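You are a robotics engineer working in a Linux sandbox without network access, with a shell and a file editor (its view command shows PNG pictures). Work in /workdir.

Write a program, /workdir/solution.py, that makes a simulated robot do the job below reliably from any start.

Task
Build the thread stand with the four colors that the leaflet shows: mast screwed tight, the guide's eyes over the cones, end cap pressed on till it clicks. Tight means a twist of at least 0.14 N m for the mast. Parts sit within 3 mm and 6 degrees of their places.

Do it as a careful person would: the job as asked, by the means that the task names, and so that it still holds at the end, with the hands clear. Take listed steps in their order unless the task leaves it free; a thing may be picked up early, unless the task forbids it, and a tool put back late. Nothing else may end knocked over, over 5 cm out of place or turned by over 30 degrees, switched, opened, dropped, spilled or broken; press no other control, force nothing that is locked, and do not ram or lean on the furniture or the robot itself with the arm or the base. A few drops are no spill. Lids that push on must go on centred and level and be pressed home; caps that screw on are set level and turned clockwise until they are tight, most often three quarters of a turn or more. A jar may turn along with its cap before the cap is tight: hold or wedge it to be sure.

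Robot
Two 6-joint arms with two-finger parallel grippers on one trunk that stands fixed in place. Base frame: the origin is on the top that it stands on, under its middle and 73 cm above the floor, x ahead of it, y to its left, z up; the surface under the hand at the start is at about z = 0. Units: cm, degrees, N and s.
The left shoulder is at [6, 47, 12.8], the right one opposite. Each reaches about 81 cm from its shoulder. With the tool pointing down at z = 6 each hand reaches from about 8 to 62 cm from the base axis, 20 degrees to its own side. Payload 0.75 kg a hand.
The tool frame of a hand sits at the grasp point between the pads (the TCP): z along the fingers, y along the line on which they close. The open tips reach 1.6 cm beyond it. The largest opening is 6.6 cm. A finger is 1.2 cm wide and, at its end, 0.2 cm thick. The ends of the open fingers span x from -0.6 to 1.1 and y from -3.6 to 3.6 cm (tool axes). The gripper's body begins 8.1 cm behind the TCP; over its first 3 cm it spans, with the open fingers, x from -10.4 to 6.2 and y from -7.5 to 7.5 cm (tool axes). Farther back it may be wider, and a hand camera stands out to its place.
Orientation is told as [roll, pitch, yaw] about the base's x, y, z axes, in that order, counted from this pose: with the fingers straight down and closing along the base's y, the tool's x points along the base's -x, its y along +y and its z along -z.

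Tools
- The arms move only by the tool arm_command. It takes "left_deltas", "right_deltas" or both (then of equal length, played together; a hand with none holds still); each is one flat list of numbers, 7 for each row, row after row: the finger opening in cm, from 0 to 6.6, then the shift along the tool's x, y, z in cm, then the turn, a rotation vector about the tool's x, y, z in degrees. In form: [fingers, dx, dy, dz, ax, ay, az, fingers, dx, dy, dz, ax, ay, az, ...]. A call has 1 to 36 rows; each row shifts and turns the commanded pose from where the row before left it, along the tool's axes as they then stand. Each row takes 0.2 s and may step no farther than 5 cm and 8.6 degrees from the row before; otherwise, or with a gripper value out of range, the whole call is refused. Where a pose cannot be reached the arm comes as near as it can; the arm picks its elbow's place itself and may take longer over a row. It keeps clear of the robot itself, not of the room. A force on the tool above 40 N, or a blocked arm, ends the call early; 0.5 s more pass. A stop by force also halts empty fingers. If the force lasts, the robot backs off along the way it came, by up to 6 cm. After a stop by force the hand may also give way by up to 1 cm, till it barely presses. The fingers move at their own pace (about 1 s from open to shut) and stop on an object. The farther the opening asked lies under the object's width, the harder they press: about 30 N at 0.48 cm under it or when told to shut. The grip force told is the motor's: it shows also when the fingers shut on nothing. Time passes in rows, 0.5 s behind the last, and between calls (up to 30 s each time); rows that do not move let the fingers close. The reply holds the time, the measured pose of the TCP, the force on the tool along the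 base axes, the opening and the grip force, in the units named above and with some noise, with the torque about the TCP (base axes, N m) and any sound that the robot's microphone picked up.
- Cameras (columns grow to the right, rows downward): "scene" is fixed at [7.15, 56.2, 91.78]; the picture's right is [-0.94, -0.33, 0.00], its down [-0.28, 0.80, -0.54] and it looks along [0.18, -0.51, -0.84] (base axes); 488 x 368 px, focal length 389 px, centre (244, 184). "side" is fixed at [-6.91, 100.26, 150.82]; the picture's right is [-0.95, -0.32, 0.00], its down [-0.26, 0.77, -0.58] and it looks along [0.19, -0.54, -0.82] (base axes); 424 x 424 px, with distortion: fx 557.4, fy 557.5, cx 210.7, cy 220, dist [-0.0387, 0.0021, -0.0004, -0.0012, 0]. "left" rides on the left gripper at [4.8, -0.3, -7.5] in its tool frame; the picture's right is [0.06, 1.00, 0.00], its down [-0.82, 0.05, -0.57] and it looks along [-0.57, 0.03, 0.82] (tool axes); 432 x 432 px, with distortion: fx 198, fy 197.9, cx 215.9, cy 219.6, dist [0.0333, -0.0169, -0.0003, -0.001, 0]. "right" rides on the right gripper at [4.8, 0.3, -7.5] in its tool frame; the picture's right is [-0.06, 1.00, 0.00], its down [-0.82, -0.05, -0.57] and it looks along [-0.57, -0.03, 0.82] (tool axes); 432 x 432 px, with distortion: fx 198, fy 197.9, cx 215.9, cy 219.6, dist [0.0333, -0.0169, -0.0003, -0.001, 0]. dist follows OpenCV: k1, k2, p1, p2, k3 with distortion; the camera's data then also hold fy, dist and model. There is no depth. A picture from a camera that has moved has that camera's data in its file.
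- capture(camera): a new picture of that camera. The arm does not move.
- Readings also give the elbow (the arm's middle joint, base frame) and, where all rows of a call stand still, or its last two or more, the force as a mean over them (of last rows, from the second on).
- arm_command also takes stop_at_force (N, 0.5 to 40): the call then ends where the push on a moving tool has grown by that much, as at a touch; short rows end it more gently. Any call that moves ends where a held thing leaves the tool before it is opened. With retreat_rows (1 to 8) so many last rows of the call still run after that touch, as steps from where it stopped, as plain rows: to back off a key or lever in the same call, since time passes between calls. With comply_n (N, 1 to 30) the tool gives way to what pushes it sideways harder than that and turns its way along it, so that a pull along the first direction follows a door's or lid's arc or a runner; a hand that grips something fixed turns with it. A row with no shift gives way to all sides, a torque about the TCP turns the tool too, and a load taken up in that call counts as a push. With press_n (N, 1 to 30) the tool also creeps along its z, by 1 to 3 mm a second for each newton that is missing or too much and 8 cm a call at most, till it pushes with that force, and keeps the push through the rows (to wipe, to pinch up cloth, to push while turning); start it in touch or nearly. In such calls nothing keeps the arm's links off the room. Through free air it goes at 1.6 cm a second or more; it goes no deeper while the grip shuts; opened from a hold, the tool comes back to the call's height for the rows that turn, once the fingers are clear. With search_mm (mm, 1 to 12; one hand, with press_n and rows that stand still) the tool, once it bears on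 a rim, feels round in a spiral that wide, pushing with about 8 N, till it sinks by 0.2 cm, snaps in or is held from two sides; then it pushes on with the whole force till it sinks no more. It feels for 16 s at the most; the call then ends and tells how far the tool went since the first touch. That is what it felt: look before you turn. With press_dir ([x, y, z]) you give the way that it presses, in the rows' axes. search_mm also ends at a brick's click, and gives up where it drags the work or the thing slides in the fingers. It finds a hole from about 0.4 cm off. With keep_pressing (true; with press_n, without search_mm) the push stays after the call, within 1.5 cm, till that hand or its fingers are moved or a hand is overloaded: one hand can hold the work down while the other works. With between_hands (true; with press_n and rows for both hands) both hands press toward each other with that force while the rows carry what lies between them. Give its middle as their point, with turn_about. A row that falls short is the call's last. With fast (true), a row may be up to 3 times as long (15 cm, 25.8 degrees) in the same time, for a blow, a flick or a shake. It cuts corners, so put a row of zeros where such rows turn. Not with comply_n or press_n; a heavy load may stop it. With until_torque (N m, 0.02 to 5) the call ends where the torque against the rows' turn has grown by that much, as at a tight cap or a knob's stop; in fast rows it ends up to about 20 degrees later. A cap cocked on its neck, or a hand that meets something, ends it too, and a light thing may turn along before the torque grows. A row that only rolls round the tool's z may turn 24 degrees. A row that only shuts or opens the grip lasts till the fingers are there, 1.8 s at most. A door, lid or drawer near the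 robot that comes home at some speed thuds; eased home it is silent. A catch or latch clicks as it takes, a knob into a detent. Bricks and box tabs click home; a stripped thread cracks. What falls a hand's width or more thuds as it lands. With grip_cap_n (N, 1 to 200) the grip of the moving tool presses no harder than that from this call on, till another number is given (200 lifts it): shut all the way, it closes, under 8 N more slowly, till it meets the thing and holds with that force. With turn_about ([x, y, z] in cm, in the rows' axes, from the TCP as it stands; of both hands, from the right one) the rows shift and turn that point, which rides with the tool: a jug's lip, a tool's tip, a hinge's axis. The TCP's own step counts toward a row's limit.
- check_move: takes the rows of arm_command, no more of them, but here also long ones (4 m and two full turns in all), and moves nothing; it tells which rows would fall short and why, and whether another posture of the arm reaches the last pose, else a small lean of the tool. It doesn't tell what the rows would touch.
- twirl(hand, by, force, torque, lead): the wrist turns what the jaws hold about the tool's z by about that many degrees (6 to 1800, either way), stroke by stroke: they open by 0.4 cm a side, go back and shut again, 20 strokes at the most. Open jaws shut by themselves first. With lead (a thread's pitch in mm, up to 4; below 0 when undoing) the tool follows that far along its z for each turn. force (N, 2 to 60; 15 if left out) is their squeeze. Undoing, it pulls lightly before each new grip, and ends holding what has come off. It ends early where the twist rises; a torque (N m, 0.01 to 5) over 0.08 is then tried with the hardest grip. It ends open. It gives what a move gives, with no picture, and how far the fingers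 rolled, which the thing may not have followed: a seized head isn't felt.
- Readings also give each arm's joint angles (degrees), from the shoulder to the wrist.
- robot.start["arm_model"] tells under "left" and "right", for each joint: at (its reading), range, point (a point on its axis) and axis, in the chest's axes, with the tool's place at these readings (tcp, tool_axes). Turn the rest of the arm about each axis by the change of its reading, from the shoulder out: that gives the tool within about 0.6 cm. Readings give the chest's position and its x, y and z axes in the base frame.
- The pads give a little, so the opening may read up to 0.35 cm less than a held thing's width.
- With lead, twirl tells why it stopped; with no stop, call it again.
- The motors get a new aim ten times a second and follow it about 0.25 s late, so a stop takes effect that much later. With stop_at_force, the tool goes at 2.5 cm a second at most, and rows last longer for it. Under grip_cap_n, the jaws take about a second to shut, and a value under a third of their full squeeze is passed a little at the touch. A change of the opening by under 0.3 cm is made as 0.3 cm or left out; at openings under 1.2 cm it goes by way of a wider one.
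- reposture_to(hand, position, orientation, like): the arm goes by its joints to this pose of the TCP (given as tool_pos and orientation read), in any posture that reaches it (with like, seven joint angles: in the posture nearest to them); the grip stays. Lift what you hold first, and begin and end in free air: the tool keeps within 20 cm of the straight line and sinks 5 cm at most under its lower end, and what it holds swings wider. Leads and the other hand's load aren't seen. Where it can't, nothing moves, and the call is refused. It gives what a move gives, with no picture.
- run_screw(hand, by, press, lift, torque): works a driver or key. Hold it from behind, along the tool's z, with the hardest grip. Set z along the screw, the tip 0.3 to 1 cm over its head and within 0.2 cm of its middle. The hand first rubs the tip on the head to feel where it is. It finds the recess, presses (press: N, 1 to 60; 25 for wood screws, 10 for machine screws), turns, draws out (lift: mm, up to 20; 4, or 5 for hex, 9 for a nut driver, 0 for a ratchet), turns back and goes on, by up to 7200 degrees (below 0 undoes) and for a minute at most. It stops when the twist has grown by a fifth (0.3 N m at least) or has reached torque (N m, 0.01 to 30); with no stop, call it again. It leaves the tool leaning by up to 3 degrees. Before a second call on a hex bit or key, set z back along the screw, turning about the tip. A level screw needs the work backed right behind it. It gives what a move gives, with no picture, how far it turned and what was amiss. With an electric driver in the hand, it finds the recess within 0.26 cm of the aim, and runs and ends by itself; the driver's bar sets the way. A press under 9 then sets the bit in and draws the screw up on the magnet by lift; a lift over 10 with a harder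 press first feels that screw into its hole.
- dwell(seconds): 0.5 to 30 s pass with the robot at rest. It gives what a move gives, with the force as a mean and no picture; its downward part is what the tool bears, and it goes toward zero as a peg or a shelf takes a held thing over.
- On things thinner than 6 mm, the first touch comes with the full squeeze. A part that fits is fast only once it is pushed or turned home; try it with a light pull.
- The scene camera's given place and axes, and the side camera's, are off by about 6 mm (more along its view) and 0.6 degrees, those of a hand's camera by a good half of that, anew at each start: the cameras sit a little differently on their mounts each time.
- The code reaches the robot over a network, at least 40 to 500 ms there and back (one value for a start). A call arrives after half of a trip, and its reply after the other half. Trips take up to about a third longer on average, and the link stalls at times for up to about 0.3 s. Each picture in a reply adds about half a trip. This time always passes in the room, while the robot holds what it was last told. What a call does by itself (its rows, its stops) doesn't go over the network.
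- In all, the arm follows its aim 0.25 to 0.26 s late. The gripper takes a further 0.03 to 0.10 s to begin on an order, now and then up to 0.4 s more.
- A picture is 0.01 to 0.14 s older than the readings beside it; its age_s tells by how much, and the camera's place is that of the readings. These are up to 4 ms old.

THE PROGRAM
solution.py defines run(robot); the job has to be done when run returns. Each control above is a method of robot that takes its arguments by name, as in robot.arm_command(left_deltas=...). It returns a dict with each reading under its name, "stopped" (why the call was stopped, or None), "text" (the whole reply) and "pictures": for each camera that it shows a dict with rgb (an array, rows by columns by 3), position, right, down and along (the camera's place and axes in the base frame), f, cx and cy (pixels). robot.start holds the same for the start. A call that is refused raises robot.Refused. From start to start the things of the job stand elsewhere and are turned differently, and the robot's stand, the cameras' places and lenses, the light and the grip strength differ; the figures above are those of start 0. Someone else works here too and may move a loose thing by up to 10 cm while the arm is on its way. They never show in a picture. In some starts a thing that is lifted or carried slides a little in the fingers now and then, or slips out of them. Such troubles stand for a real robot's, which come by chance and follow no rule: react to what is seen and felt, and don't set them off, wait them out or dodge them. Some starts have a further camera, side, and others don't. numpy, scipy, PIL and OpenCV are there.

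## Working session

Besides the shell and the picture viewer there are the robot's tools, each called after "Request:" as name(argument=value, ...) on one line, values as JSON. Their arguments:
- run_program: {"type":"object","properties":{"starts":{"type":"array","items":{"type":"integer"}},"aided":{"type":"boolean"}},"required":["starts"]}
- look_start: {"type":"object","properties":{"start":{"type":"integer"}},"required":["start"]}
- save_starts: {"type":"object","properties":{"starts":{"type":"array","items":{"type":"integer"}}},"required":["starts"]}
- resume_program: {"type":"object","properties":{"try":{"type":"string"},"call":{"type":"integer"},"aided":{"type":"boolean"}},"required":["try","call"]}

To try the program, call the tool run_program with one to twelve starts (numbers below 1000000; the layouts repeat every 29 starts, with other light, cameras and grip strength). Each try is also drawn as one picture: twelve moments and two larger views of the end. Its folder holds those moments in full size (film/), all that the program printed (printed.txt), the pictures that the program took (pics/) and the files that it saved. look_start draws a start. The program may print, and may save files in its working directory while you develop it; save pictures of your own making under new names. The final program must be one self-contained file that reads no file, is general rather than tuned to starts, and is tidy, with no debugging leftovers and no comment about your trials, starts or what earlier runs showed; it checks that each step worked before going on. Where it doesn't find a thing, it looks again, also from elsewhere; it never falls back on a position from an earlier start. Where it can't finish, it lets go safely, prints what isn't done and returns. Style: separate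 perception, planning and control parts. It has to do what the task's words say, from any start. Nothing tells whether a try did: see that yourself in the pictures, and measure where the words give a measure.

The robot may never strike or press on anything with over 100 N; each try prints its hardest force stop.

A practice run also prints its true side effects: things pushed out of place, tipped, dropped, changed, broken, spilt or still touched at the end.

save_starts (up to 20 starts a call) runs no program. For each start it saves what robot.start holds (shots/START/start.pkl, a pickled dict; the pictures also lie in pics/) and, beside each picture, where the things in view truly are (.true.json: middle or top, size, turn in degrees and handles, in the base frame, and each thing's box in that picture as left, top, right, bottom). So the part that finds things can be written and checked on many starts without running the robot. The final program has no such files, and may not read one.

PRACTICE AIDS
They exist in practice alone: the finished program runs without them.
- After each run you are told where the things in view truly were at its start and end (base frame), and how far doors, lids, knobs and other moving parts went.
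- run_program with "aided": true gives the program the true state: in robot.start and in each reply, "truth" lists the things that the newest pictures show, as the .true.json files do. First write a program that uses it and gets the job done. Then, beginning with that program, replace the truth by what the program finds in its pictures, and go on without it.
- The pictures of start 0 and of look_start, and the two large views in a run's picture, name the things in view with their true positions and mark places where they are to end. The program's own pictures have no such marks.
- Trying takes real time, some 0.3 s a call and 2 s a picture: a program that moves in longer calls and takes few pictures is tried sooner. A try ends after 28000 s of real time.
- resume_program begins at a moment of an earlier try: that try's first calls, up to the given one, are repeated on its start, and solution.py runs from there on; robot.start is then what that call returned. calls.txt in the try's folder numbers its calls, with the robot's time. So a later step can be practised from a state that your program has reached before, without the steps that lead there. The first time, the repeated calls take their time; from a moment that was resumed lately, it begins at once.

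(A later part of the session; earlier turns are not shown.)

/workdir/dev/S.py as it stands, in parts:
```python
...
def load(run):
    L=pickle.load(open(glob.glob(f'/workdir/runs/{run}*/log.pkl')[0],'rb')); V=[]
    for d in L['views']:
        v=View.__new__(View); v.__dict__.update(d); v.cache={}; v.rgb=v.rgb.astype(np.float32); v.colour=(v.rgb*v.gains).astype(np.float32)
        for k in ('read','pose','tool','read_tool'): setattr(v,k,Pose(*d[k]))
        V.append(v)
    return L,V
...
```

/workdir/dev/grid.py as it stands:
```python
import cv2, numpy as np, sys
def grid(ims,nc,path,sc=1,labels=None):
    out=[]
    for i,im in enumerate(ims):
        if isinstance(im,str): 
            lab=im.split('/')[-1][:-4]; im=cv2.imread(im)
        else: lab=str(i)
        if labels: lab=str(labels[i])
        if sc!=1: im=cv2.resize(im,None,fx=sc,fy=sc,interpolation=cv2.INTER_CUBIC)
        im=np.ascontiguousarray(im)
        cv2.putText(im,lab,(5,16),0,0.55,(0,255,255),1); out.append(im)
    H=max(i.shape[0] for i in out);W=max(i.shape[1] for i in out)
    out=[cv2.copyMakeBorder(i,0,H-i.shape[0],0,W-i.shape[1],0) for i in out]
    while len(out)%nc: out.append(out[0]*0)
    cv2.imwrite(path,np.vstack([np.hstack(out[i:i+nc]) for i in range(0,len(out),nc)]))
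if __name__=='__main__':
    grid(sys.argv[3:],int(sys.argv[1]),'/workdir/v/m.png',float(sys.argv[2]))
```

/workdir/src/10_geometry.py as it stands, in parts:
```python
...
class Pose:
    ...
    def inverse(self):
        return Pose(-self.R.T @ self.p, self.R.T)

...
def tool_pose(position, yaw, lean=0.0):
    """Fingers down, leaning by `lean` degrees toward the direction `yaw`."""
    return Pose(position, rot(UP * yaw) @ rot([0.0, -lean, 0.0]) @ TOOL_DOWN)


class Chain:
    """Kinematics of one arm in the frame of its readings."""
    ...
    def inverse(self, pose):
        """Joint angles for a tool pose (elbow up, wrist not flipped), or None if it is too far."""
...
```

```bash
cd /workdir; for f in e4 e5 e6 e7; do echo "# $f"; cat dev/$f.py; done | cut -c1-330
```

```text
# e4
def run(robot):
    robot = Logged(robot); c = Cell(robot); H = c.hands; L, R = H.arms
    try:
        views = c.survey(); c.parts = truth_parts(robot.start['truth'])
        for p in c.parts: c.refit(p, views, (.05, .05, 5, 1, 1, .03))
        base, = c.named('base'); mast, = c.named('mast'); seat = base.pose @ Pose(BOSS)
        c.go(R, tool_pose(seat.p + [0, -17, 9], 85, 20)); mark(c, 'surveyed')
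        g, t = choose(c, L, mast, seat, 19.6, (0,), 5.0, 3.4, 4.5, 3.0)
        hold = mast.pose.inverse() @ g
        L.grip = 5.0; c.go(L, g.raised(5)); c.refit(mast, [H.look(L)], (.05, .05, .01, 1, 1, .03)); g = mast.pose @ hold
        c.slide(L, g.raised(.5)); c.settle(L, g, np.zeros(3), .05); H.look(L); H.set_grip(L, 0)
        L.load = Part('mast', MAST, L.pose.inverse() @ mast.pose); c.parts.remove(mast); H.look(L); tr(robot, 'mast')
        c.slide(L, L.pose.raised(3.5), .7); H.look(L); tr(robot, 'mast', 'peg block')
        c.go(L, t.raised(3.0), speed=2.5); v = H.look(L); w = H.look(R); tr(robot, 'mast', 'cone stand base'); c.refit(base, [v, w])
        note('foot', L.pose(L.load.pose.p), 'seat', base.pose(BOSS)); mark(c, 'hover')
    except Exception: print(traceback.format_exc()[-900:])
    note('CALLS', robot.n); dump(robot)
# e5
def run(robot):
    robot, c = begin(robot); H = c.hands; L, R = H.arms; H.note(robot.dwell(seconds=.5))
    try:
        base, = c.named('base'); seat = base.pose @ Pose(BOSS); pt = L.load.pose.p
        H.relax(L)
        for i in range(10):
            s = H.send({L: L.roll_rows(-160) + L.still(2)}, until_torque=.1); note('stroke', L.read_q, L.pose.p - seat.p); H.look(R); tr(robot, 'mast')
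            if s: break
            L.grip = 4.2; rows = L.still() + L.roll_rows(160); H.send({L: rows}); note('back', L.read_q, L.pose.p - seat.p)
            if i == 2: H.nudge(L, L.pose.raised(-.5), np.zeros(3))
            L.grip = 0; H.send({L: L.still(2)}, grip_cap_n=12)
        mark(c, 'snug')
        L.grip = 4.2; H.send({L: L.still() + L.roll_rows(100)}); L.grip = 0; H.send({L: L.still(3)}, grip_cap_n=200)
        for i in range(16):
            H.send({L: L.roll_rows(L.aim[5] - 5) + L.still(3)}); note('tight', L.aim[5], L.read_q[5], L.torque); H.look(R); tr(robot, 'mast', 'cone stand base')
    except Exception: print(traceback.format_exc()[-900:])
    note('CALLS', robot.n); dump(robot)
# e6
def run(robot):
    robot, c = begin(robot); H = c.hands; L, R = H.arms; H.note(robot.dwell(seconds=.5))
    try:
        base, = c.named('base'); mast, = c.named('mast')
        inward = unit((L.chain.shoulder - L.pose.p) * [1, 1, 0])
        c.slide(L, L.pose.raised(5.5).turned(np.cross(UP, inward) * 14))
        guide, = c.named('guide'); goal = Pose(mast.pose([0, 0, COLLAR[1]]), base.pose.R); opts = []
        for y in (0, -2.9):
          for yaw in (90, -90):
            for lean in range(-40, 41, 10):
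                hold = tool_pose((0, y, low(lean)), yaw, lean)
                a = c.space(L, [guide], 4.2).cost(guide.pose @ hold, 5); b = c.space(L, [guide, mast], 3.6).cost(goal @ hold, 3.8)
                if a + b < 99: opts.append((a + b + (lean / 15) ** 2, y, yaw, lean, hold)); note('opt', y, yaw, lean, a, b)
        _, y, yaw, lean, hold = min([o for o in opts if o[1] == 0] or opts, key=lambda o: o[0]); note('chosen', y, yaw, lean)
        pick(c, L, guide, guide.pose @ hold, 4.4, 5, FLAT); H.look(L); tr(robot, 'thread guide')
        c.go(L, (goal @ hold).raised(4.2), speed=2.5); H.look(L); H.look(R); tr(robot, 'thread guide'); mark(c, 'hover')
    except Exception: print(traceback.format_exc()[-300:])
    note('CALLS', robot.n); dump(robot)
# e7
def run(robot):
    robot, c = begin(robot); H = c.hands; L, R = H.arms; H.note(robot.dwell(seconds=.5))
    try:
        base, = c.named('base'); mast, = c.named('mast'); guide, = c.named('guide')
        v = H.look(L); h = held_fit(c, L, v, (1, 1, 1, .2, .2, .2)); c.parts.append(h); c.refit(guide, [v], (3, 3, 5, .3, .3, .3)); c.parts.remove(h)
        seat = L.pose @ v.tool.inverse() @ Pose(guide.pose([0, 0, HUB_HEIGHT])); now = L.pose @ L.load.pose
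        t = Pose(seat.p, swing(now.axis, UP) @ now.R) @ L.load.pose.inverse(); pt = L.load.pose.p; top = 1.15
        for off in ((.25, 0), (0, .14), (0, 0)):
            u = t.shifted(np.r_[off, 0]); c.slide(L, u.raised(top + 1.3), 1.5); c.settle(L, u.raised(top + .8), pt, .05, 4); b = L.pose(pt) - seat.p
            s = c.slide(L, u.raised(top - 1.), .5, free=False); f = L.pose(pt) - seat.p; note('TRIAL', off, b, f, L.force); H.look(R); tr(robot, 'end cap', 'thread guide')
            if off != (0, 0): c.slide(L, u.raised(top + 1.3), 1.0, free=False); L.resume()
        mark(c, 'on'); q = L.q; last = 0
        for F in (3, 6, 9, 12, 15, 18, 21, 24):
            H.send({L: L.rows([q + bend(L, q, -UP * F)]) + L.still(2)}); note('PUSH', F, L.pose(pt) - seat.p, L.force); text = H.reply['text']; H.look(R); tr(robot, 'end cap', 'thread guide')
            if 'click' in text: note(text); break
        H.relax(L); H.set_grip(L, 4.4); L.resume(); H.look(R); tr(robot, 'end cap', 'thread guide', 'mast')
    except Exception: print(traceback.format_exc()[-400:])
    note('CALLS', robot.n); dump(robot)
```

```bash
cd /workdir; ls runs; grep -v TEXT runs/020_*/note.txt | tail -32 | cut -c1-190; grep -h TEXT runs/020_*/note.txt | cut -c1-200 | sort | uniq -c | sort -rn | head -5
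```

```text
003_start0
004_start12
004_start18
005_start18
006_start18
007_start18
008_start18
009_start18
010_start9
011_start9
012_start9
013_start9
014_start9
015_start9
016_start9
017_start9
018_start9
019_start9
020_start9
021_start58
021_start60
021_start61
021_start64
021_start65
021_start66
021_start71
021_start74
021_start77
021_start81
021_start85
021_start86
   truth {'name': 'thread guide', 'centre': [30.7, 7.0, 24.3], 'yaw': -89.0, 'tilt': 5, 'foot_top_z': [23.1, 25.4]}
   truth {'name': 'end cap', 'centre': [33.5, 7.1, 26.6], 'yaw': -73.0, 'tilt': 2, 'foot_top_z': [25.5, 27.6]}
  #170 240.2s   l n3 [33.75, 7.77, 26.81] [0.7, -6.7, -66.8] F[-2.4, 2.0, 4.1] T[-0.13, -0.17, 0.02] g2.03/33 
PUSH 9 [ 0.15 -0.09 -0.23] [-2.4  2.   4.1]
   truth {'name': 'thread guide', 'centre': [30.7, 7.0, 24.3], 'yaw': -89.0, 'tilt': 4, 'foot_top_z': [23.2, 25.4]}
   truth {'name': 'end cap', 'centre': [33.5, 7.1, 26.3], 'yaw': -73.0, 'tilt': 2, 'foot_top_z': [25.2, 27.3]}
  #172 241.8s   l n3 [33.74, 7.79, 26.79] [0.7, -6.6, -66.8] F[1.0, -1.8, 8.0] T[-0.18, -0.19, 0.03] g2.03/33 
PUSH 12 [ 0.14 -0.07 -0.25] [ 1.  -1.8  8. ]
   truth {'name': 'thread guide', 'centre': [30.7, 7.0, 24.3], 'yaw': -89.0, 'tilt': 4, 'foot_top_z': [23.2, 25.4]}
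   truth {'name': 'end cap', 'centre': [33.5, 7.1, 26.2], 'yaw': -74.0, 'tilt': 2, 'foot_top_z': [25.2, 27.3]}
  #174 243.4s   l n3 [33.74, 7.81, 26.78] [0.5, -6.6, -66.8] F[4.4, -7.3, 15.2] T[-0.13, -0.15, 0.02] g2.03/33 
PUSH 15 [ 0.13 -0.05 -0.26] [ 4.4 -7.3 15.2]
   truth {'name': 'thread guide', 'centre': [30.7, 7.1, 24.3], 'yaw': -89.0, 'tilt': 4, 'foot_top_z': [23.3, 25.4]}
   truth {'name': 'end cap', 'centre': [33.5, 7.1, 26.2], 'yaw': -74.0, 'tilt': 2, 'foot_top_z': [25.2, 27.3]}
  #176 245.0s   l n3 [33.71, 7.87, 26.71] [0.6, -6.2, -66.7] F[3.9, -5.2, 15.2] T[-0.31, -0.16, 0.01] g1.98/33 
PUSH 18 [ 0.1   0.02 -0.33] [ 3.9 -5.2 15.2]
   truth {'name': 'thread guide', 'centre': [30.7, 7.1, 24.3], 'yaw': -90.0, 'tilt': 3, 'foot_top_z': [23.2, 25.4]}
   truth {'name': 'end cap', 'centre': [33.5, 7.1, 26.2], 'yaw': -80.0, 'tilt': 1, 'foot_top_z': [25.2, 27.2]}
  #178 246.6s   l n3 [33.69, 7.86, 26.61] [0.7, -6.1, -66.6] F[6.4, -9.4, 23.8] T[-0.02, 0.06, -0.01] g1.98/32 
PUSH 21 [ 0.08  0.02 -0.43] [ 6.4 -9.4 23.8]
   truth {'name': 'thread guide', 'centre': [30.7, 7.1, 24.4], 'yaw': -91.0, 'tilt': 1, 'foot_top_z': [23.5, 25.3]}
   truth {'name': 'end cap', 'centre': [33.5, 7.1, 26.1], 'yaw': -80.0, 'tilt': 1, 'foot_top_z': [25.1, 27.2]}
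  #180 248.2s   l n3 [33.69, 7.87, 26.61] [0.7, -6.1, -66.7] F[3.6, -6.8, 21.1] T[-0.26, -0.08, 0.07] g1.98/33 
PUSH 24 [ 0.08  0.03 -0.43] [ 3.6 -6.8 21.1]
   truth {'name': 'thread guide', 'centre': [30.6, 7.1, 24.4], 'yaw': -91.0, 'tilt': 1, 'foot_top_z': [23.5, 25.3]}
   truth {'name': 'end cap', 'centre': [33.5, 7.1, 26.1], 'yaw': -81.0, 'tilt': 1, 'foot_top_z': [25.1, 27.2]}
  #182 249.7s   l n2 [33.68, 7.84, 26.62] [0.6, -5.9, -66.8] F[-4.4, 5.6, -9.7] T[-0.15, 0.02, 0.0] g1.98/33 
  #183 251.1s   l n2 [33.69, 7.86, 26.64] [0.6, -5.9, -66.7] F[0.4, 0.0, -0.7] T[-0.01, 0.06, -0.04] g4.37/0 
   truth {'name': 'thread guide', 'centre': [30.7, 7.1, 24.4], 'yaw': -91.0, 'tilt': 1, 'foot_top_z': [23.6, 25.1]}
   truth {'name': 'mast', 'centre': [33.5, 7.1, 15.0], 'yaw': -167.0, 'tilt': 0, 'foot_top_z': [3.7, 26.2]}
   truth {'name': 'end cap', 'centre': [33.5, 7.1, 26.1], 'yaw': -81.0, 'tilt': 0, 'foot_top_z': [25.1, 27.1]}
CALLS 184
      1     TEXT heard: snap
```

```bash
cd /workdir; grep -h "TRIAL" runs/0*/note.txt | cut -c1-170 | tail -24; grep -v TEXT runs/015_*/note.txt | cut -c1-150 | head -24; python3 - <<'E'
import sys; sys.path.insert(0,'dev')
from S import *
L,V=load('021_start58'); ch=Chain(L['start'],'left'); print(ch.limits)
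for z in (23.3,25.5):
  for d in (46,48,50,51,52,53,54):
    p=ch.shoulder*[1,1,0]+np.array([.52,-.854,0])*d+[0,0,z]; q=ch.inverse(tool_pose(p,-58,0)); print(z,d,q)
E
```

```text
TRIAL (0.1, 0) before [ 0.22 -0.03  6.66] foot [0.29 0.05 6.24] depth 0.06 None [ 2.8 -3.   6.8]
TRIAL (0.2, 0) before [0.17 0.01 6.74] foot [0.05 0.03 5.49] depth 0.81 None [ 2.5 -7.1  2.4]
TRIAL (0, 0) before [-0.04  0.02  6.51] foot [ 0.01 -0.06  5.72] depth 0.58 None [  4.8 -13.9   0.5]
TRIAL (0, 0.15) before [-0.01  0.14  6.7 ] foot [0.04 0.08 5.77] depth 0.53 None [ 1.2 -1.   2.8]
TRIAL (0, -0.25) before [-0.   -0.26  6.61] foot [ 0.15 -0.2   5.5 ] depth 0.8 None [ 0.  -1.7  7.8]
TRIAL (0, 0) before [0.03 0.   6.85] foot [-0.13 -0.09  5.64] depth 0.66 None [ 1.4 -0.8  3.7]
TRIAL (-0.3, 0) before [-0.31 -0.03  6.65] foot [-0.3  -0.12  6.28] depth 0.02 None [-0.8  0.6 18.3]
TRIAL (-0.15, 0) before [-0.1  -0.02  6.7 ] foot [-0.04  0.04  5.53] depth 0.77 None [ 1.6 -0.3  2.7]
TRIAL (0, 0) before [-0.06  0.08  6.4 ] foot [0.05 0.02 5.77] depth 0.53 None [0.2 0.6 2.3]
TRIAL (0, 0) before [-0.11  0.15  6.73] foot [ 0.07 -0.01  5.49] depth 0.81 None [0.4 1.2 2.4]
TRIAL (0.3, 0) [ 0.5  -0.26  1.73] None [ 6.1 -8.6 12.1]
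TRIAL (0, 0.2) [0.01 0.14 1.75] None [ 5.4 -7.2 13.2]
TRIAL (0, -0.12) [ 0.26 -0.4   1.71] None [ 5.4 -8.  13.5]
TRIAL (0, 0) [ 0.36 -0.37  1.71] None [ 6.  -8.3 11.7]
TRIAL [-0.1  -0.1   0.84] None [  8.7 -14.1   4.5]
TRIAL (0.2, 0) [0.11 0.25 3.32] [ 0.26 -0.02  2.55] [ 4.6 -9.2  9.5]
TRIAL (0, 0.12) [-0.02  0.1   3.39] [-0.07  0.11  1.83] [  6.6 -12.4   6. ]
TRIAL (0, 0) [-0.04 -0.03  3.23] [-0.02  0.01  1.68] [  6.8 -12.5   5. ]
TRIAL (0.25, 0) [ 0.33 -0.05  2.49] [ 0.15 -0.08  0.6 ] [  8.  -12.4  10.8]
TRIAL (0, 0.14) [ 0.11 -0.01  2.12] [-0.05  0.2   0.72] [ 6.3 -8.8 10.1]
TRIAL (0, 0) [-0.11 -0.02  2.08] [ 0.04 -0.    0.71] [ 5.7 -8.8  9.9]
  #51 64.2s dwell {'seconds': 0.5} 
  #52 65.2s   l n2 [33.82, 7.67, 23.75] [-0.3, 2.4, -66.5] F[6.6, -10.4, 3.2] T[0.11, 0.2, -0.05] g2.47/33 
  #53 67.7s  {'until_torque': 0.1} l n9 [33.77, 7.67, 23.72] [-1.1, -2.3, 145.9] F[1.2, -3.1, -5.2] T[-0.12, -0.01, 0.04] g2.47/33 
stroke [  54.87   29.68   45.34   -0.24  107.48 -159.37] [-0.2  -0.1  20.37]
   truth {'name': 'mast', 'centre': [33.6, 7.0, 15.4], 'yaw': 60.0, 'tilt': 0, 'foot_top_z': [4.2, 26.7]}
  #55 72.1s   l n15 [33.89, 7.72, 23.78] [0.4, -2.4, 105.3] F[0.7, -2.5, -0.7] T[-0.14, -0.04, -0.02] g4.19/0 
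back [ 54.8   29.66  45.24  -0.44 107.45 159.94] [-0.07 -0.06 20.44]
  #56 74.4s  {'grip_cap_n': 12} l n2 [33.78, 7.72, 23.82] [0.5, -2.4, 105.5] F[1.9, -3.8, -0.6] T[-0.08, 0.02, 0.06] g2.52/10 
  #57 78.3s  {'until_torque': 0.1} l n16 [33.8, 7.66, 23.93] [-1.1, -1.9, 146.0] F[4.7, -8.1, 2.6] T[0.19, 0.12, 0.09] g2.52/9 
stroke [  54.9    29.53   45.16   -0.38  107.43 -159.27] [-0.17 -0.12 20.59]
   truth {'name': 'mast', 'centre': [33.6, 7.0, 15.3], 'yaw': 108.0, 'tilt': 0, 'foot_top_z': [4.1, 26.6]}
  #59 82.6s   l n15 [33.79, 7.74, 24.12] [0.4, -2.2, 105.0] F[2.1, -3.1, 0.7] T[0.07, 0.01, 0.04] g4.24/0 
back [ 54.86  29.52  44.81  -0.38 107.83 159.71] [-0.17 -0.04 20.78]
  #60 84.8s  {'grip_cap_n': 12} l n2 [33.79, 7.68, 24.14] [0.3, -2.0, 105.5] F[0.6, -1.9, -0.5] T[-0.16, -0.05, 0.04] g2.52/9 
  #61 88.8s  {'until_torque': 0.1} l n16 [33.79, 7.71, 24.03] [-0.9, -1.8, 145.8] F[-2.8, 1.5, -0.6] T[-0.19, -0.09, 0.02] g2.52/10 
stroke [  54.82   29.28   45.38   -0.23  107.3  -159.5 ] [-0.17 -0.07 20.69]
   truth {'name': 'mast', 'centre': [33.6, 7.0, 15.2], 'yaw': 148.0, 'tilt': 0, 'foot_top_z': [3.9, 26.4]}
  #63 92.9s   l n15 [33.81, 7.76, 24.05] [0.4, -2.0, 105.1] F[-0.1, -0.8, -1.8] T[-0.11, -0.13, 0.03] g4.24/0 
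back [ 54.8   29.23  45.43  -0.31 107.31 159.77] [-0.15 -0.02 20.71]
  #64 94.0s   l n2 [33.77, 7.87, 23.77] [0.3, -1.8, 105.4] F[8.0, -12.0, 4.8] T[0.13, 0.13, 0.01] g4.24/0 
  #65 96.3s  {'grip_cap_n': 12} l n2 [33.75, 7.84, 23.82] [0.2, -1.6, 105.3] F[3.4, -4.9, 0.6] T[-0.03, 0.04, 0.0] g2.52/10 
  #66 100.1s  {'until_torque': 0.1} l n16 [33.77, 7.71, 23.81] [-0.8, -0.9, 145.6] F[0.8, -2.3, -2.4] T[-0.12, -0.07, 0.06] g2.52/10 
stroke [  54.93   28.12   47.76   -0.46  105.21 -159.64] [-0.19 -0.07 20.49]
   truth {'name': 'mast', 'centre': [33.5, 7.1, 15.1], 'yaw': -164.0, 'tilt': 0, 'foot_top_z': [3.9, 26.4]}
[[-175.  175.]
 [-104.   70.]
 [   2.  178.]
 [-175.  175.]
 [-105.  126.]
 [-175.  175.]]
23.3 46 [58.69 21.12 59.97  0.   98.95  0.62]
23.3 48 [ 58.69  26.37  51.6    0.   102.07   0.62]
23.3 50 [ 58.69  32.7   40.91   0.   106.42   0.62]
23.3 51 [ 58.69  36.76  33.74   0.   109.55   0.62]
23.3 52 [ 58.69  42.71  22.7    0.   114.64   0.62]
23.3 53 None
23.3 54 None
25.5 46 [ 58.69  22.25  53.91   0.   103.88   0.62]
25.5 48 [ 58.69  28.13  44.33   0.   107.58   0.62]
25.5 50 [ 58.69  36.11  30.39   0.   113.54   0.62]
25.5 51 [ 58.69  45.47  12.54   0.   122.04   0.62]
25.5 52 None
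25.5 53 None
25.5 54 None
```

```bash
cd /workdir && ls && ls src dev && wc -l src/*.py && cat src/00_head.py src/10_geometry.py src/20_models.py
```

```text
dev
pics
runs
shots
solution.py
src
start0
v
dev:
S.py
board.py
build.py
cachecal.py
cell0.py
e1.py
e2.py
e3.py
e4.py
e5.py
e6.py
e7.py
e8.py
ecommon.py
gaps.py
geo.py
grid.py
gridfit.py
kin.py
leaf0.py
mont.py
n.sh
poses.pkl
probe_lib.py
rec.py
shapefit.py
showcaps.py
t1.py
t10.py
t11.py
t12.py
t13.py
t14.py
t15.py
t16.py
t17.py
t18.py
t19.py
t2.py
t20.py
t21.py
t22.py
t23.py
t24.py
t25.py
t26.py
t27.py
t28.py
t29.py
t3.py
t30.py
t31.py
t32.py
t4.py
t5.py
t6.py
t7.py
t8.py
t9.py
truth.py
truthparts.py

src:
00_head.py
10_geometry.py
20_models.py
30_camera.py
40_fit.py
50_find.py
60_plan.py
70_control.py
   14 src/00_head.py
  165 src/10_geometry.py
  154 src/20_models.py
  359 src/30_camera.py
  156 src/40_fit.py
  184 src/50_find.py
  114 src/60_plan.py
  168 src/70_control.py
 1314 total
"""Builds the four-cone thread stand that the leaflet shows."""
import copy
import functools
import itertools

import cv2
import numpy as np
from scipy import ndimage
from scipy.spatial import ConvexHull
from scipy.spatial.transform import Rotation


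class Trouble(Exception):
    """A step that did not work out."""
# ======================================================================================
# Geometry
# ======================================================================================
UP = np.array([0.0, 0.0, 1.0])
TOOL_DOWN = np.diag([-1.0, 1.0, -1.0])


def unit(v):
    v = np.asarray(v, float)
    return v / np.maximum(np.linalg.norm(v, axis=-1, keepdims=True), 1e-12)


def cross(a, b):
    return a[..., [1, 2, 0]] * b[..., [2, 0, 1]] - a[..., [2, 0, 1]] * b[..., [1, 2, 0]]


def rot(vector):
    """Rotation matrix of a rotation vector in degrees."""
    return cv2.Rodrigues(np.radians(np.asarray(vector, float)))[0]


def rotvec(matrix):
    """Rotation vector, in degrees, of a rotation matrix."""
    return np.degrees(Rotation.from_matrix(matrix).as_rotvec())


def angle_between(a, b):
    return float(np.degrees(np.arctan2(np.linalg.norm(cross(a, b)), np.dot(a, b))))


def angle_about(axis, a, b):
    """The signed angle from a to b, seen along an axis."""
    return float(np.degrees(np.arctan2(axis @ cross(a, b), a @ b - (a @ axis) * (b @ axis))))


def swing(a, b):
    """The smallest rotation that takes direction a to direction b."""
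    axis = cross(unit(a), unit(b))
    if np.linalg.norm(axis) < 1e-9:
        axis = cross(unit(a), unit([0.6, 0.8, 0.1]))
    return rot(unit(axis) * angle_between(a, b))


def heading(v):
    return float(np.degrees(np.arctan2(v[1], v[0])))


def wrap(angle):
    return (angle + 180.0) % 360.0 - 180.0


def flat_distance(a, b):
    return float(np.hypot(a[0] - b[0], a[1] - b[1]))


class Pose:
    """A rigid transform: position p (cm) and axes R (columns)."""

    def __init__(self, p=(0.0, 0.0, 0.0), R=None):
        self.p = np.array(p, float)
        self.R = np.eye(3) if R is None else np.array(R, float)

    def __matmul__(self, other):
        return Pose(self.p + self.R @ other.p, self.R @ other.R)

    def __call__(self, points):
        return np.asarray(points, float) @ self.R.T + self.p

    def inverse(self):
        return Pose(-self.R.T @ self.p, self.R.T)

    def local(self, points):
        return (np.asarray(points, float) - self.p) @ self.R

    def shifted(self, shift):
        return Pose(self.p + shift, self.R)

    def raised(self, height):
        return Pose(self.p + UP * height, self.R)

    def turned(self, vector, about=None):
        """Turned by a rotation vector (base axes) about a point, by default its own."""
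        about = self.p if about is None else about
        turn = rot(vector)
        return Pose(about + turn @ (self.p - about), turn @ self.R)

    def toward(self, other, share):
        return Pose(self.p + share * (other.p - self.p), self.R @ rot(share * rotvec(self.R.T @ other.R)))

    @property
    def axis(self):
        return self.R[:, 2]

    @property
    def tilt(self):
        return angle_between(self.axis, UP)

    @property
    def yaw(self):
        return heading(self.R[:, 0])


def flat_pose(x, y, z, yaw=0.0):
    return Pose((x, y, z), rot(UP * yaw))


def tool_pose(position, yaw, lean=0.0):
    """Fingers down, leaning by `lean` degrees toward the direction `yaw`."""
    return Pose(position, rot(UP * yaw) @ rot([0.0, -lean, 0.0]) @ TOOL_DOWN)


class Chain:
    """Kinematics of one arm in the frame of its readings."""
    JOINTS = [0, 1, 3, 4, 5, 6]

    def __init__(self, start, hand):
        model = start["arm_model"][hand]
        chest = Pose(start["chest position"], np.array(start["chest axes"]).T)
        self.home = np.array(model["at"])[self.JOINTS]
        self.limits = np.array(model["range"])[self.JOINTS]
        self.points = chest(np.array(model["point"])[self.JOINTS])
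        self.axes = unit(np.array(model["axis"])[self.JOINTS] @ chest.R.T)
        u, _, vt = np.linalg.svd(np.array(model["tool_axes"]).T)
        self.tool = chest @ Pose(model["tcp"], u @ vt)
        self.shoulder = self.points[1]
        self.wrist = self.tool.local(self.points[4])

    @staticmethod
    def screws(axes, points, angles):
        """The motion made by turning about each axis in turn, and the axes as it leaves them."""
        R, p = np.eye(3), np.zeros(3)
        new_axes, new_points = np.empty((6, 3)), np.empty((6, 3))
        for j in range(6):
            new_axes[j], new_points[j] = R @ axes[j], R @ points[j] + p
            turn = rot(axes[j] * angles[j])
            p, R = p + R @ (points[j] - turn @ points[j]), R @ turn
        return Pose(p, R), new_axes, new_points

    def forward(self, q):
        motion, axes, points = self.screws(self.axes, self.points, q - self.home)
        return motion @ self.tool, axes, points

    def inverse(self, pose):
        """Joint angles for a tool pose (elbow up, wrist not flipped), or None if it is too far."""
        waist, lift, bend, twist, pitch, roll = self.axes
        upper, fore = self.points[2] - self.shoulder, self.points[4] - self.points[2]
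        goal = pose(self.wrist) - self.shoulder
        cosine = (goal @ goal - upper @ upper - fore @ fore) / (2 * np.sqrt((upper @ upper) * (fore @ fore)))
        if abs(cosine) >= 1:
            return None
        turn = np.zeros(6)
        bent, pitched = angle_about(bend, upper, fore), angle_about(pitch, twist, roll)
        turn[0] = angle_about(waist, upper + fore, goal)
        turn[2] = np.sign(bent) * np.degrees(np.arccos(cosine)) - bent
        turn[1] = angle_about(lift, upper + rot(bend * turn[2]) @ fore, rot(-waist * turn[0]) @ goal)
        rest = (rot(waist * turn[0]) @ rot(lift * turn[1]) @ rot(bend * turn[2])).T @ pose.R @ self.tool.R.T
        turn[4] = np.sign(pitched) * angle_between(twist, rest @ roll) - pitched
        turn[3] = angle_about(twist, rot(pitch * turn[4]) @ roll, rest @ roll)
        turn[5] = angle_about(roll, pitch, (rot(twist * turn[3]) @ rot(pitch * turn[4])).T @ rest @ pitch)
        return wrap(self.home + turn)

    @staticmethod
    def jacobian(axes, points, point):
        """Turn (degrees) and shift (cm) of a point on the tool for a degree of each joint."""
        return np.vstack([axes.T, np.radians(cross(axes, point - points)).T])
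# ======================================================================================
# What the parts and the hands look like (cm, each in its own frame, z up from its foot)
# ======================================================================================
def ring(radius, z, x=0.0, y=0.0, count=40):
    angles = np.arange(count) * 2 * np.pi / count
    return np.stack([x + radius * np.cos(angles), y + radius * np.sin(angles), np.full(count, z)], 1)


def lathe(*profile, x=0.0, y=0.0):
    """Points of a convex body of revolution, from (radius, z) pairs."""
    return np.vstack([ring(radius, z, x, y) for radius, z in profile])


def block(xs, ys, zs):
    return np.array(list(itertools.product(xs, ys, zs)), float)


def surface(pieces):
    """Points spread over convex pieces, under a centimetre apart."""
    points = []
    for piece in pieces:
        for triangle in piece[ConvexHull(piece).simplices]:
            n = int(np.ptp(triangle, axis=0).max() / 0.5) + 1
            a, b = np.triu_indices(n + 1)
            points.append(np.stack([a, b - a, n - b], 1) @ triangle / n)
    points = np.vstack(points)
    return points[np.unique(np.round(points / 0.8), axis=0, return_index=True)[1]]


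def top_face(piece):
    """The top of a flat-topped piece, as a thin piece of its own."""
    top = piece[piece[:, 2] == piece[:, 2].max()]
    return np.vstack([top, top - UP * 0.01])


class Shape:
    """Convex pieces whose outline shows in some materials, and holes (rim, the way it faces).
    `plain` pieces have no colour of their own, at most telling `rims`; `bulk` only takes up room.
    `rests` are the tilts at which the thing can lie on level ground."""

    def __init__(self, pieces, materials=(), holes=(), plain=(), rims=(), bulk=(), rests=(0,), spins=False):
        self.pieces, self.materials, self.plain = list(pieces), tuple(materials), list(plain)
        self.holes, self.rims, self.rests, self.spins = list(holes), list(rims), rests, spins
        self.solids = self.pieces + self.plain + list(bulk)
        self.corners = np.vstack(self.solids)
        self.middle = (self.corners.min(0) + self.corners.max(0)) / 2

    def faces(self):
        return [np.unique(ConvexHull(piece).equations.round(3), axis=0) for piece in self.solids]

    def cloud(self):
        return surface(self.solids)

    def skin(self):
        """Points on the coloured surface."""
        return surface(self.pieces)

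    def distances(self, points, coloured=False):
        """For each point, a lower bound of its distance; negative inside."""
        faces = self.faces[:len(self.pieces)] if coloured else self.faces
        return np.min([(face[:, :3] @ points.T + face[:, 3:]).max(0) for face in faces], axis=0)

    def distance(self, points):
        """The least of these distances, up to 6 cm."""
        near = ((points > self.corners.min(0) - 6) & (points < self.corners.max(0) + 6)).all(1)
        return self.distances(points[near]).min(initial=6.0)


FINGER_SECTIONS = [(1.6, -0.65, 0.65, 0.25), (-1.5, -0.95, 1.2, 1.3), (-4.5, -1.5, 1.9, 2.8), (-8.1, -2.0, 2.4, 4.2)]
FULL_OPENING = 6.6


@functools.lru_cache(maxsize=None)
def finger_shape(opening):
    """The two fingers in the tool's frame."""
    return Shape([np.vstack([block((x0, x1), side * (opening / 2 + np.array([0.0, thick])), (z,))
                             for z, x0, x1, thick in FINGER_SECTIONS]) for side in (-1, 1)])


HAND_BODY = Shape([block((-3.5, 3.5), (-7.5, 7.5), (-12.5, -8.1)), block((-10.5, 0.0), (-2.8, 2.8), (-14.0, -8.1)),
                   block((0.0, 6.3), (-2.5, 2.5), (-11.0, -7.0)), block((-3.8, 3.8), (-3.8, 3.8), (-23.0, -12.0))])

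PLATE_TOP = 1.5
PINS = np.array([(u, -2.55, PLATE_TOP) for u in (-11.25, -3.75, 3.75, 11.25)])
PIN_LENGTH = 6.3
BOSS = np.array([0.0, 3.75, 2.5])
STUD_LENGTH = 1.7
PLATE_CORNERS = [(13.65, -4.55), (13.65, -0.05), (2.73, 4.52)]
BASE = Shape([np.vstack([lathe((1.35, 0.5), (1.35, PLATE_TOP), x=side * x, y=y)
                         for x, y in PLATE_CORNERS for side in (-1, 1)]),
              lathe((1.3, PLATE_TOP), (1.3, BOSS[2]), y=BOSS[1])], ("slate", "black"),
             plain=[lathe((0.29, PLATE_TOP), (0.29, PLATE_TOP + PIN_LENGTH), x=x, y=y) for x, y, _ in PINS]
             + [lathe((0.4, BOSS[2]), (0.4, BOSS[2] + STUD_LENGTH), y=BOSS[1])],
             bulk=[block((-12, 12), (-4, 0), (0, 0.5))])

HOLDER_FLANGE = 0.4
HOLDER = Shape([lathe((2.64, 0.0), (2.64, HOLDER_FLANGE)), lathe((2.05, HOLDER_FLANGE), (1.63, 3.55), (1.37, 4.1))],
               ("yellow",), [(ring(0.32, 4.1), UP), (ring(0.32, 0.0), -UP)], rests=(0, 108, 180), spins=True)

THREAD_COLOURS = ("blue", "white", "black", "beige", "red")
CONES = {colour: Shape([lathe((2.8, 1.03), (1.86, 9.8))], (colour,), [(ring(0.69, 11.0), UP)],
                       plain=[lathe((2.3, 0.0), (2.2, 1.03)), lathe((1.31, 9.8), (1.19, 11.0))],
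                       rests=(0, 96), spins=True) for colour in THREAD_COLOURS}

COLLAR = (18.25, 19.95)
MAST_LENGTH = 22.5
MAST = Shape([lathe((1.25, COLLAR[0]), (1.25, COLLAR[1]))], ("black", "slate"),
             plain=[lathe((0.9, 0.0), (0.9, 1.9)), lathe((0.45, 1.9), (0.45, COLLAR[0])),
                    lathe((0.4, COLLAR[1]), (0.4, MAST_LENGTH))], rims=[(ring(0.9, 1.9), UP)], spins=True)
PEG_BLOCK_TOP = 1.6
PEG_BLOCK_BODY = block((-3.0, 3.0), (-3.0, 3.0), (0.0, PEG_BLOCK_TOP))
PEG_BLOCK = Shape([top_face(PEG_BLOCK_BODY)], ("beige",), bulk=[PEG_BLOCK_BODY])

HUB_HEIGHT = 1.4
GUIDE_BODY = [block((-1.3, 1.3), (-1.3, 1.3), (0.0, HUB_HEIGHT)), block((-0.6, 0.6), (-4.9, 0.0), (0.0, HUB_HEIGHT)),
              block((-11.95, 11.95), (-5.34, -4.46), (0.0, HUB_HEIGHT))]
GUIDE = Shape([top_face(piece) for piece in GUIDE_BODY], ("white",), [(ring(0.41, HUB_HEIGHT), UP)],
              plain=[lathe((0.7, 0.5), (0.7, 0.9), x=x, y=y - BOSS[1]) for x, y, _ in PINS], bulk=GUIDE_BODY)

CAP_HEIGHT = 2.0
CAP = Shape([lathe((1.1, 0.0), (1.1, 1.65), (0.75, 1.86), (0.2, CAP_HEIGHT))], ("black", "slate"),
            rests=(0, 90, 180), spins=True)


def on_leaflet(spots, lift=0.0):
    """Points of the leaning sheet, from (right, up) places on it."""
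    right, up = np.moveaxis(np.asarray(spots, float), -1, 0)
    return np.stack([0.5 * up - lift, -right, 0.866 * up], -1)


# The leaflet is known by its two dark drawings of the base. Each cone is drawn in its step and
# in the finished stand, in the order of PINS; bare paper lies beside each drawing.
LEAFLET_PLATES = [[(1.33, 1.85), (1.33, 5.6), (8.3, 8.53), (11.78, 8.53), (18.7, 5.6), (18.7, 1.85)],
                  [(-19.63, 22.0), (-18.9, 23.1), (-13.85, 23.15), (-10.66, 21.83), (-10.66, 21.1), (-11.3, 20.46)]]
LEAFLET = Shape([np.vstack([on_leaflet(plate), on_leaflet(plate, 0.02)]) for plate in LEAFLET_PLATES], ("black", "slate"),
                bulk=[np.vstack([block((0.0, 19.8), (-21, 21), (0.0,)), on_leaflet([(-21, 30.6), (21, 30.6)])])])
LEAFLET_CONES = [[(1.99, 24.05), (-12.87, 4.7)], [(3.97, 23.76), (-11.05, 4.4)],
                 [(16.12, 24.05), (-9.24, 4.07)], [(18.2, 23.65), (-7.48, 3.8)]]
LEAFLET_PAPER = [[(6.5, 24.0), (-15.0, 5.0)], [(6.5, 24.0), (-11.5, 7.2)],
                 [(13.0, 25.8), (-7.5, 7.0)], [(13.0, 25.8), (-5.0, 4.5)]]


class Part:
    """A thing in the room: its shape and where it is believed to be."""

    def __init__(self, name, shape, pose):
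        self.name, self.shape, self.pose = name, shape, pose

    @property
    def middle(self):
        return self.pose(self.shape.middle)
```

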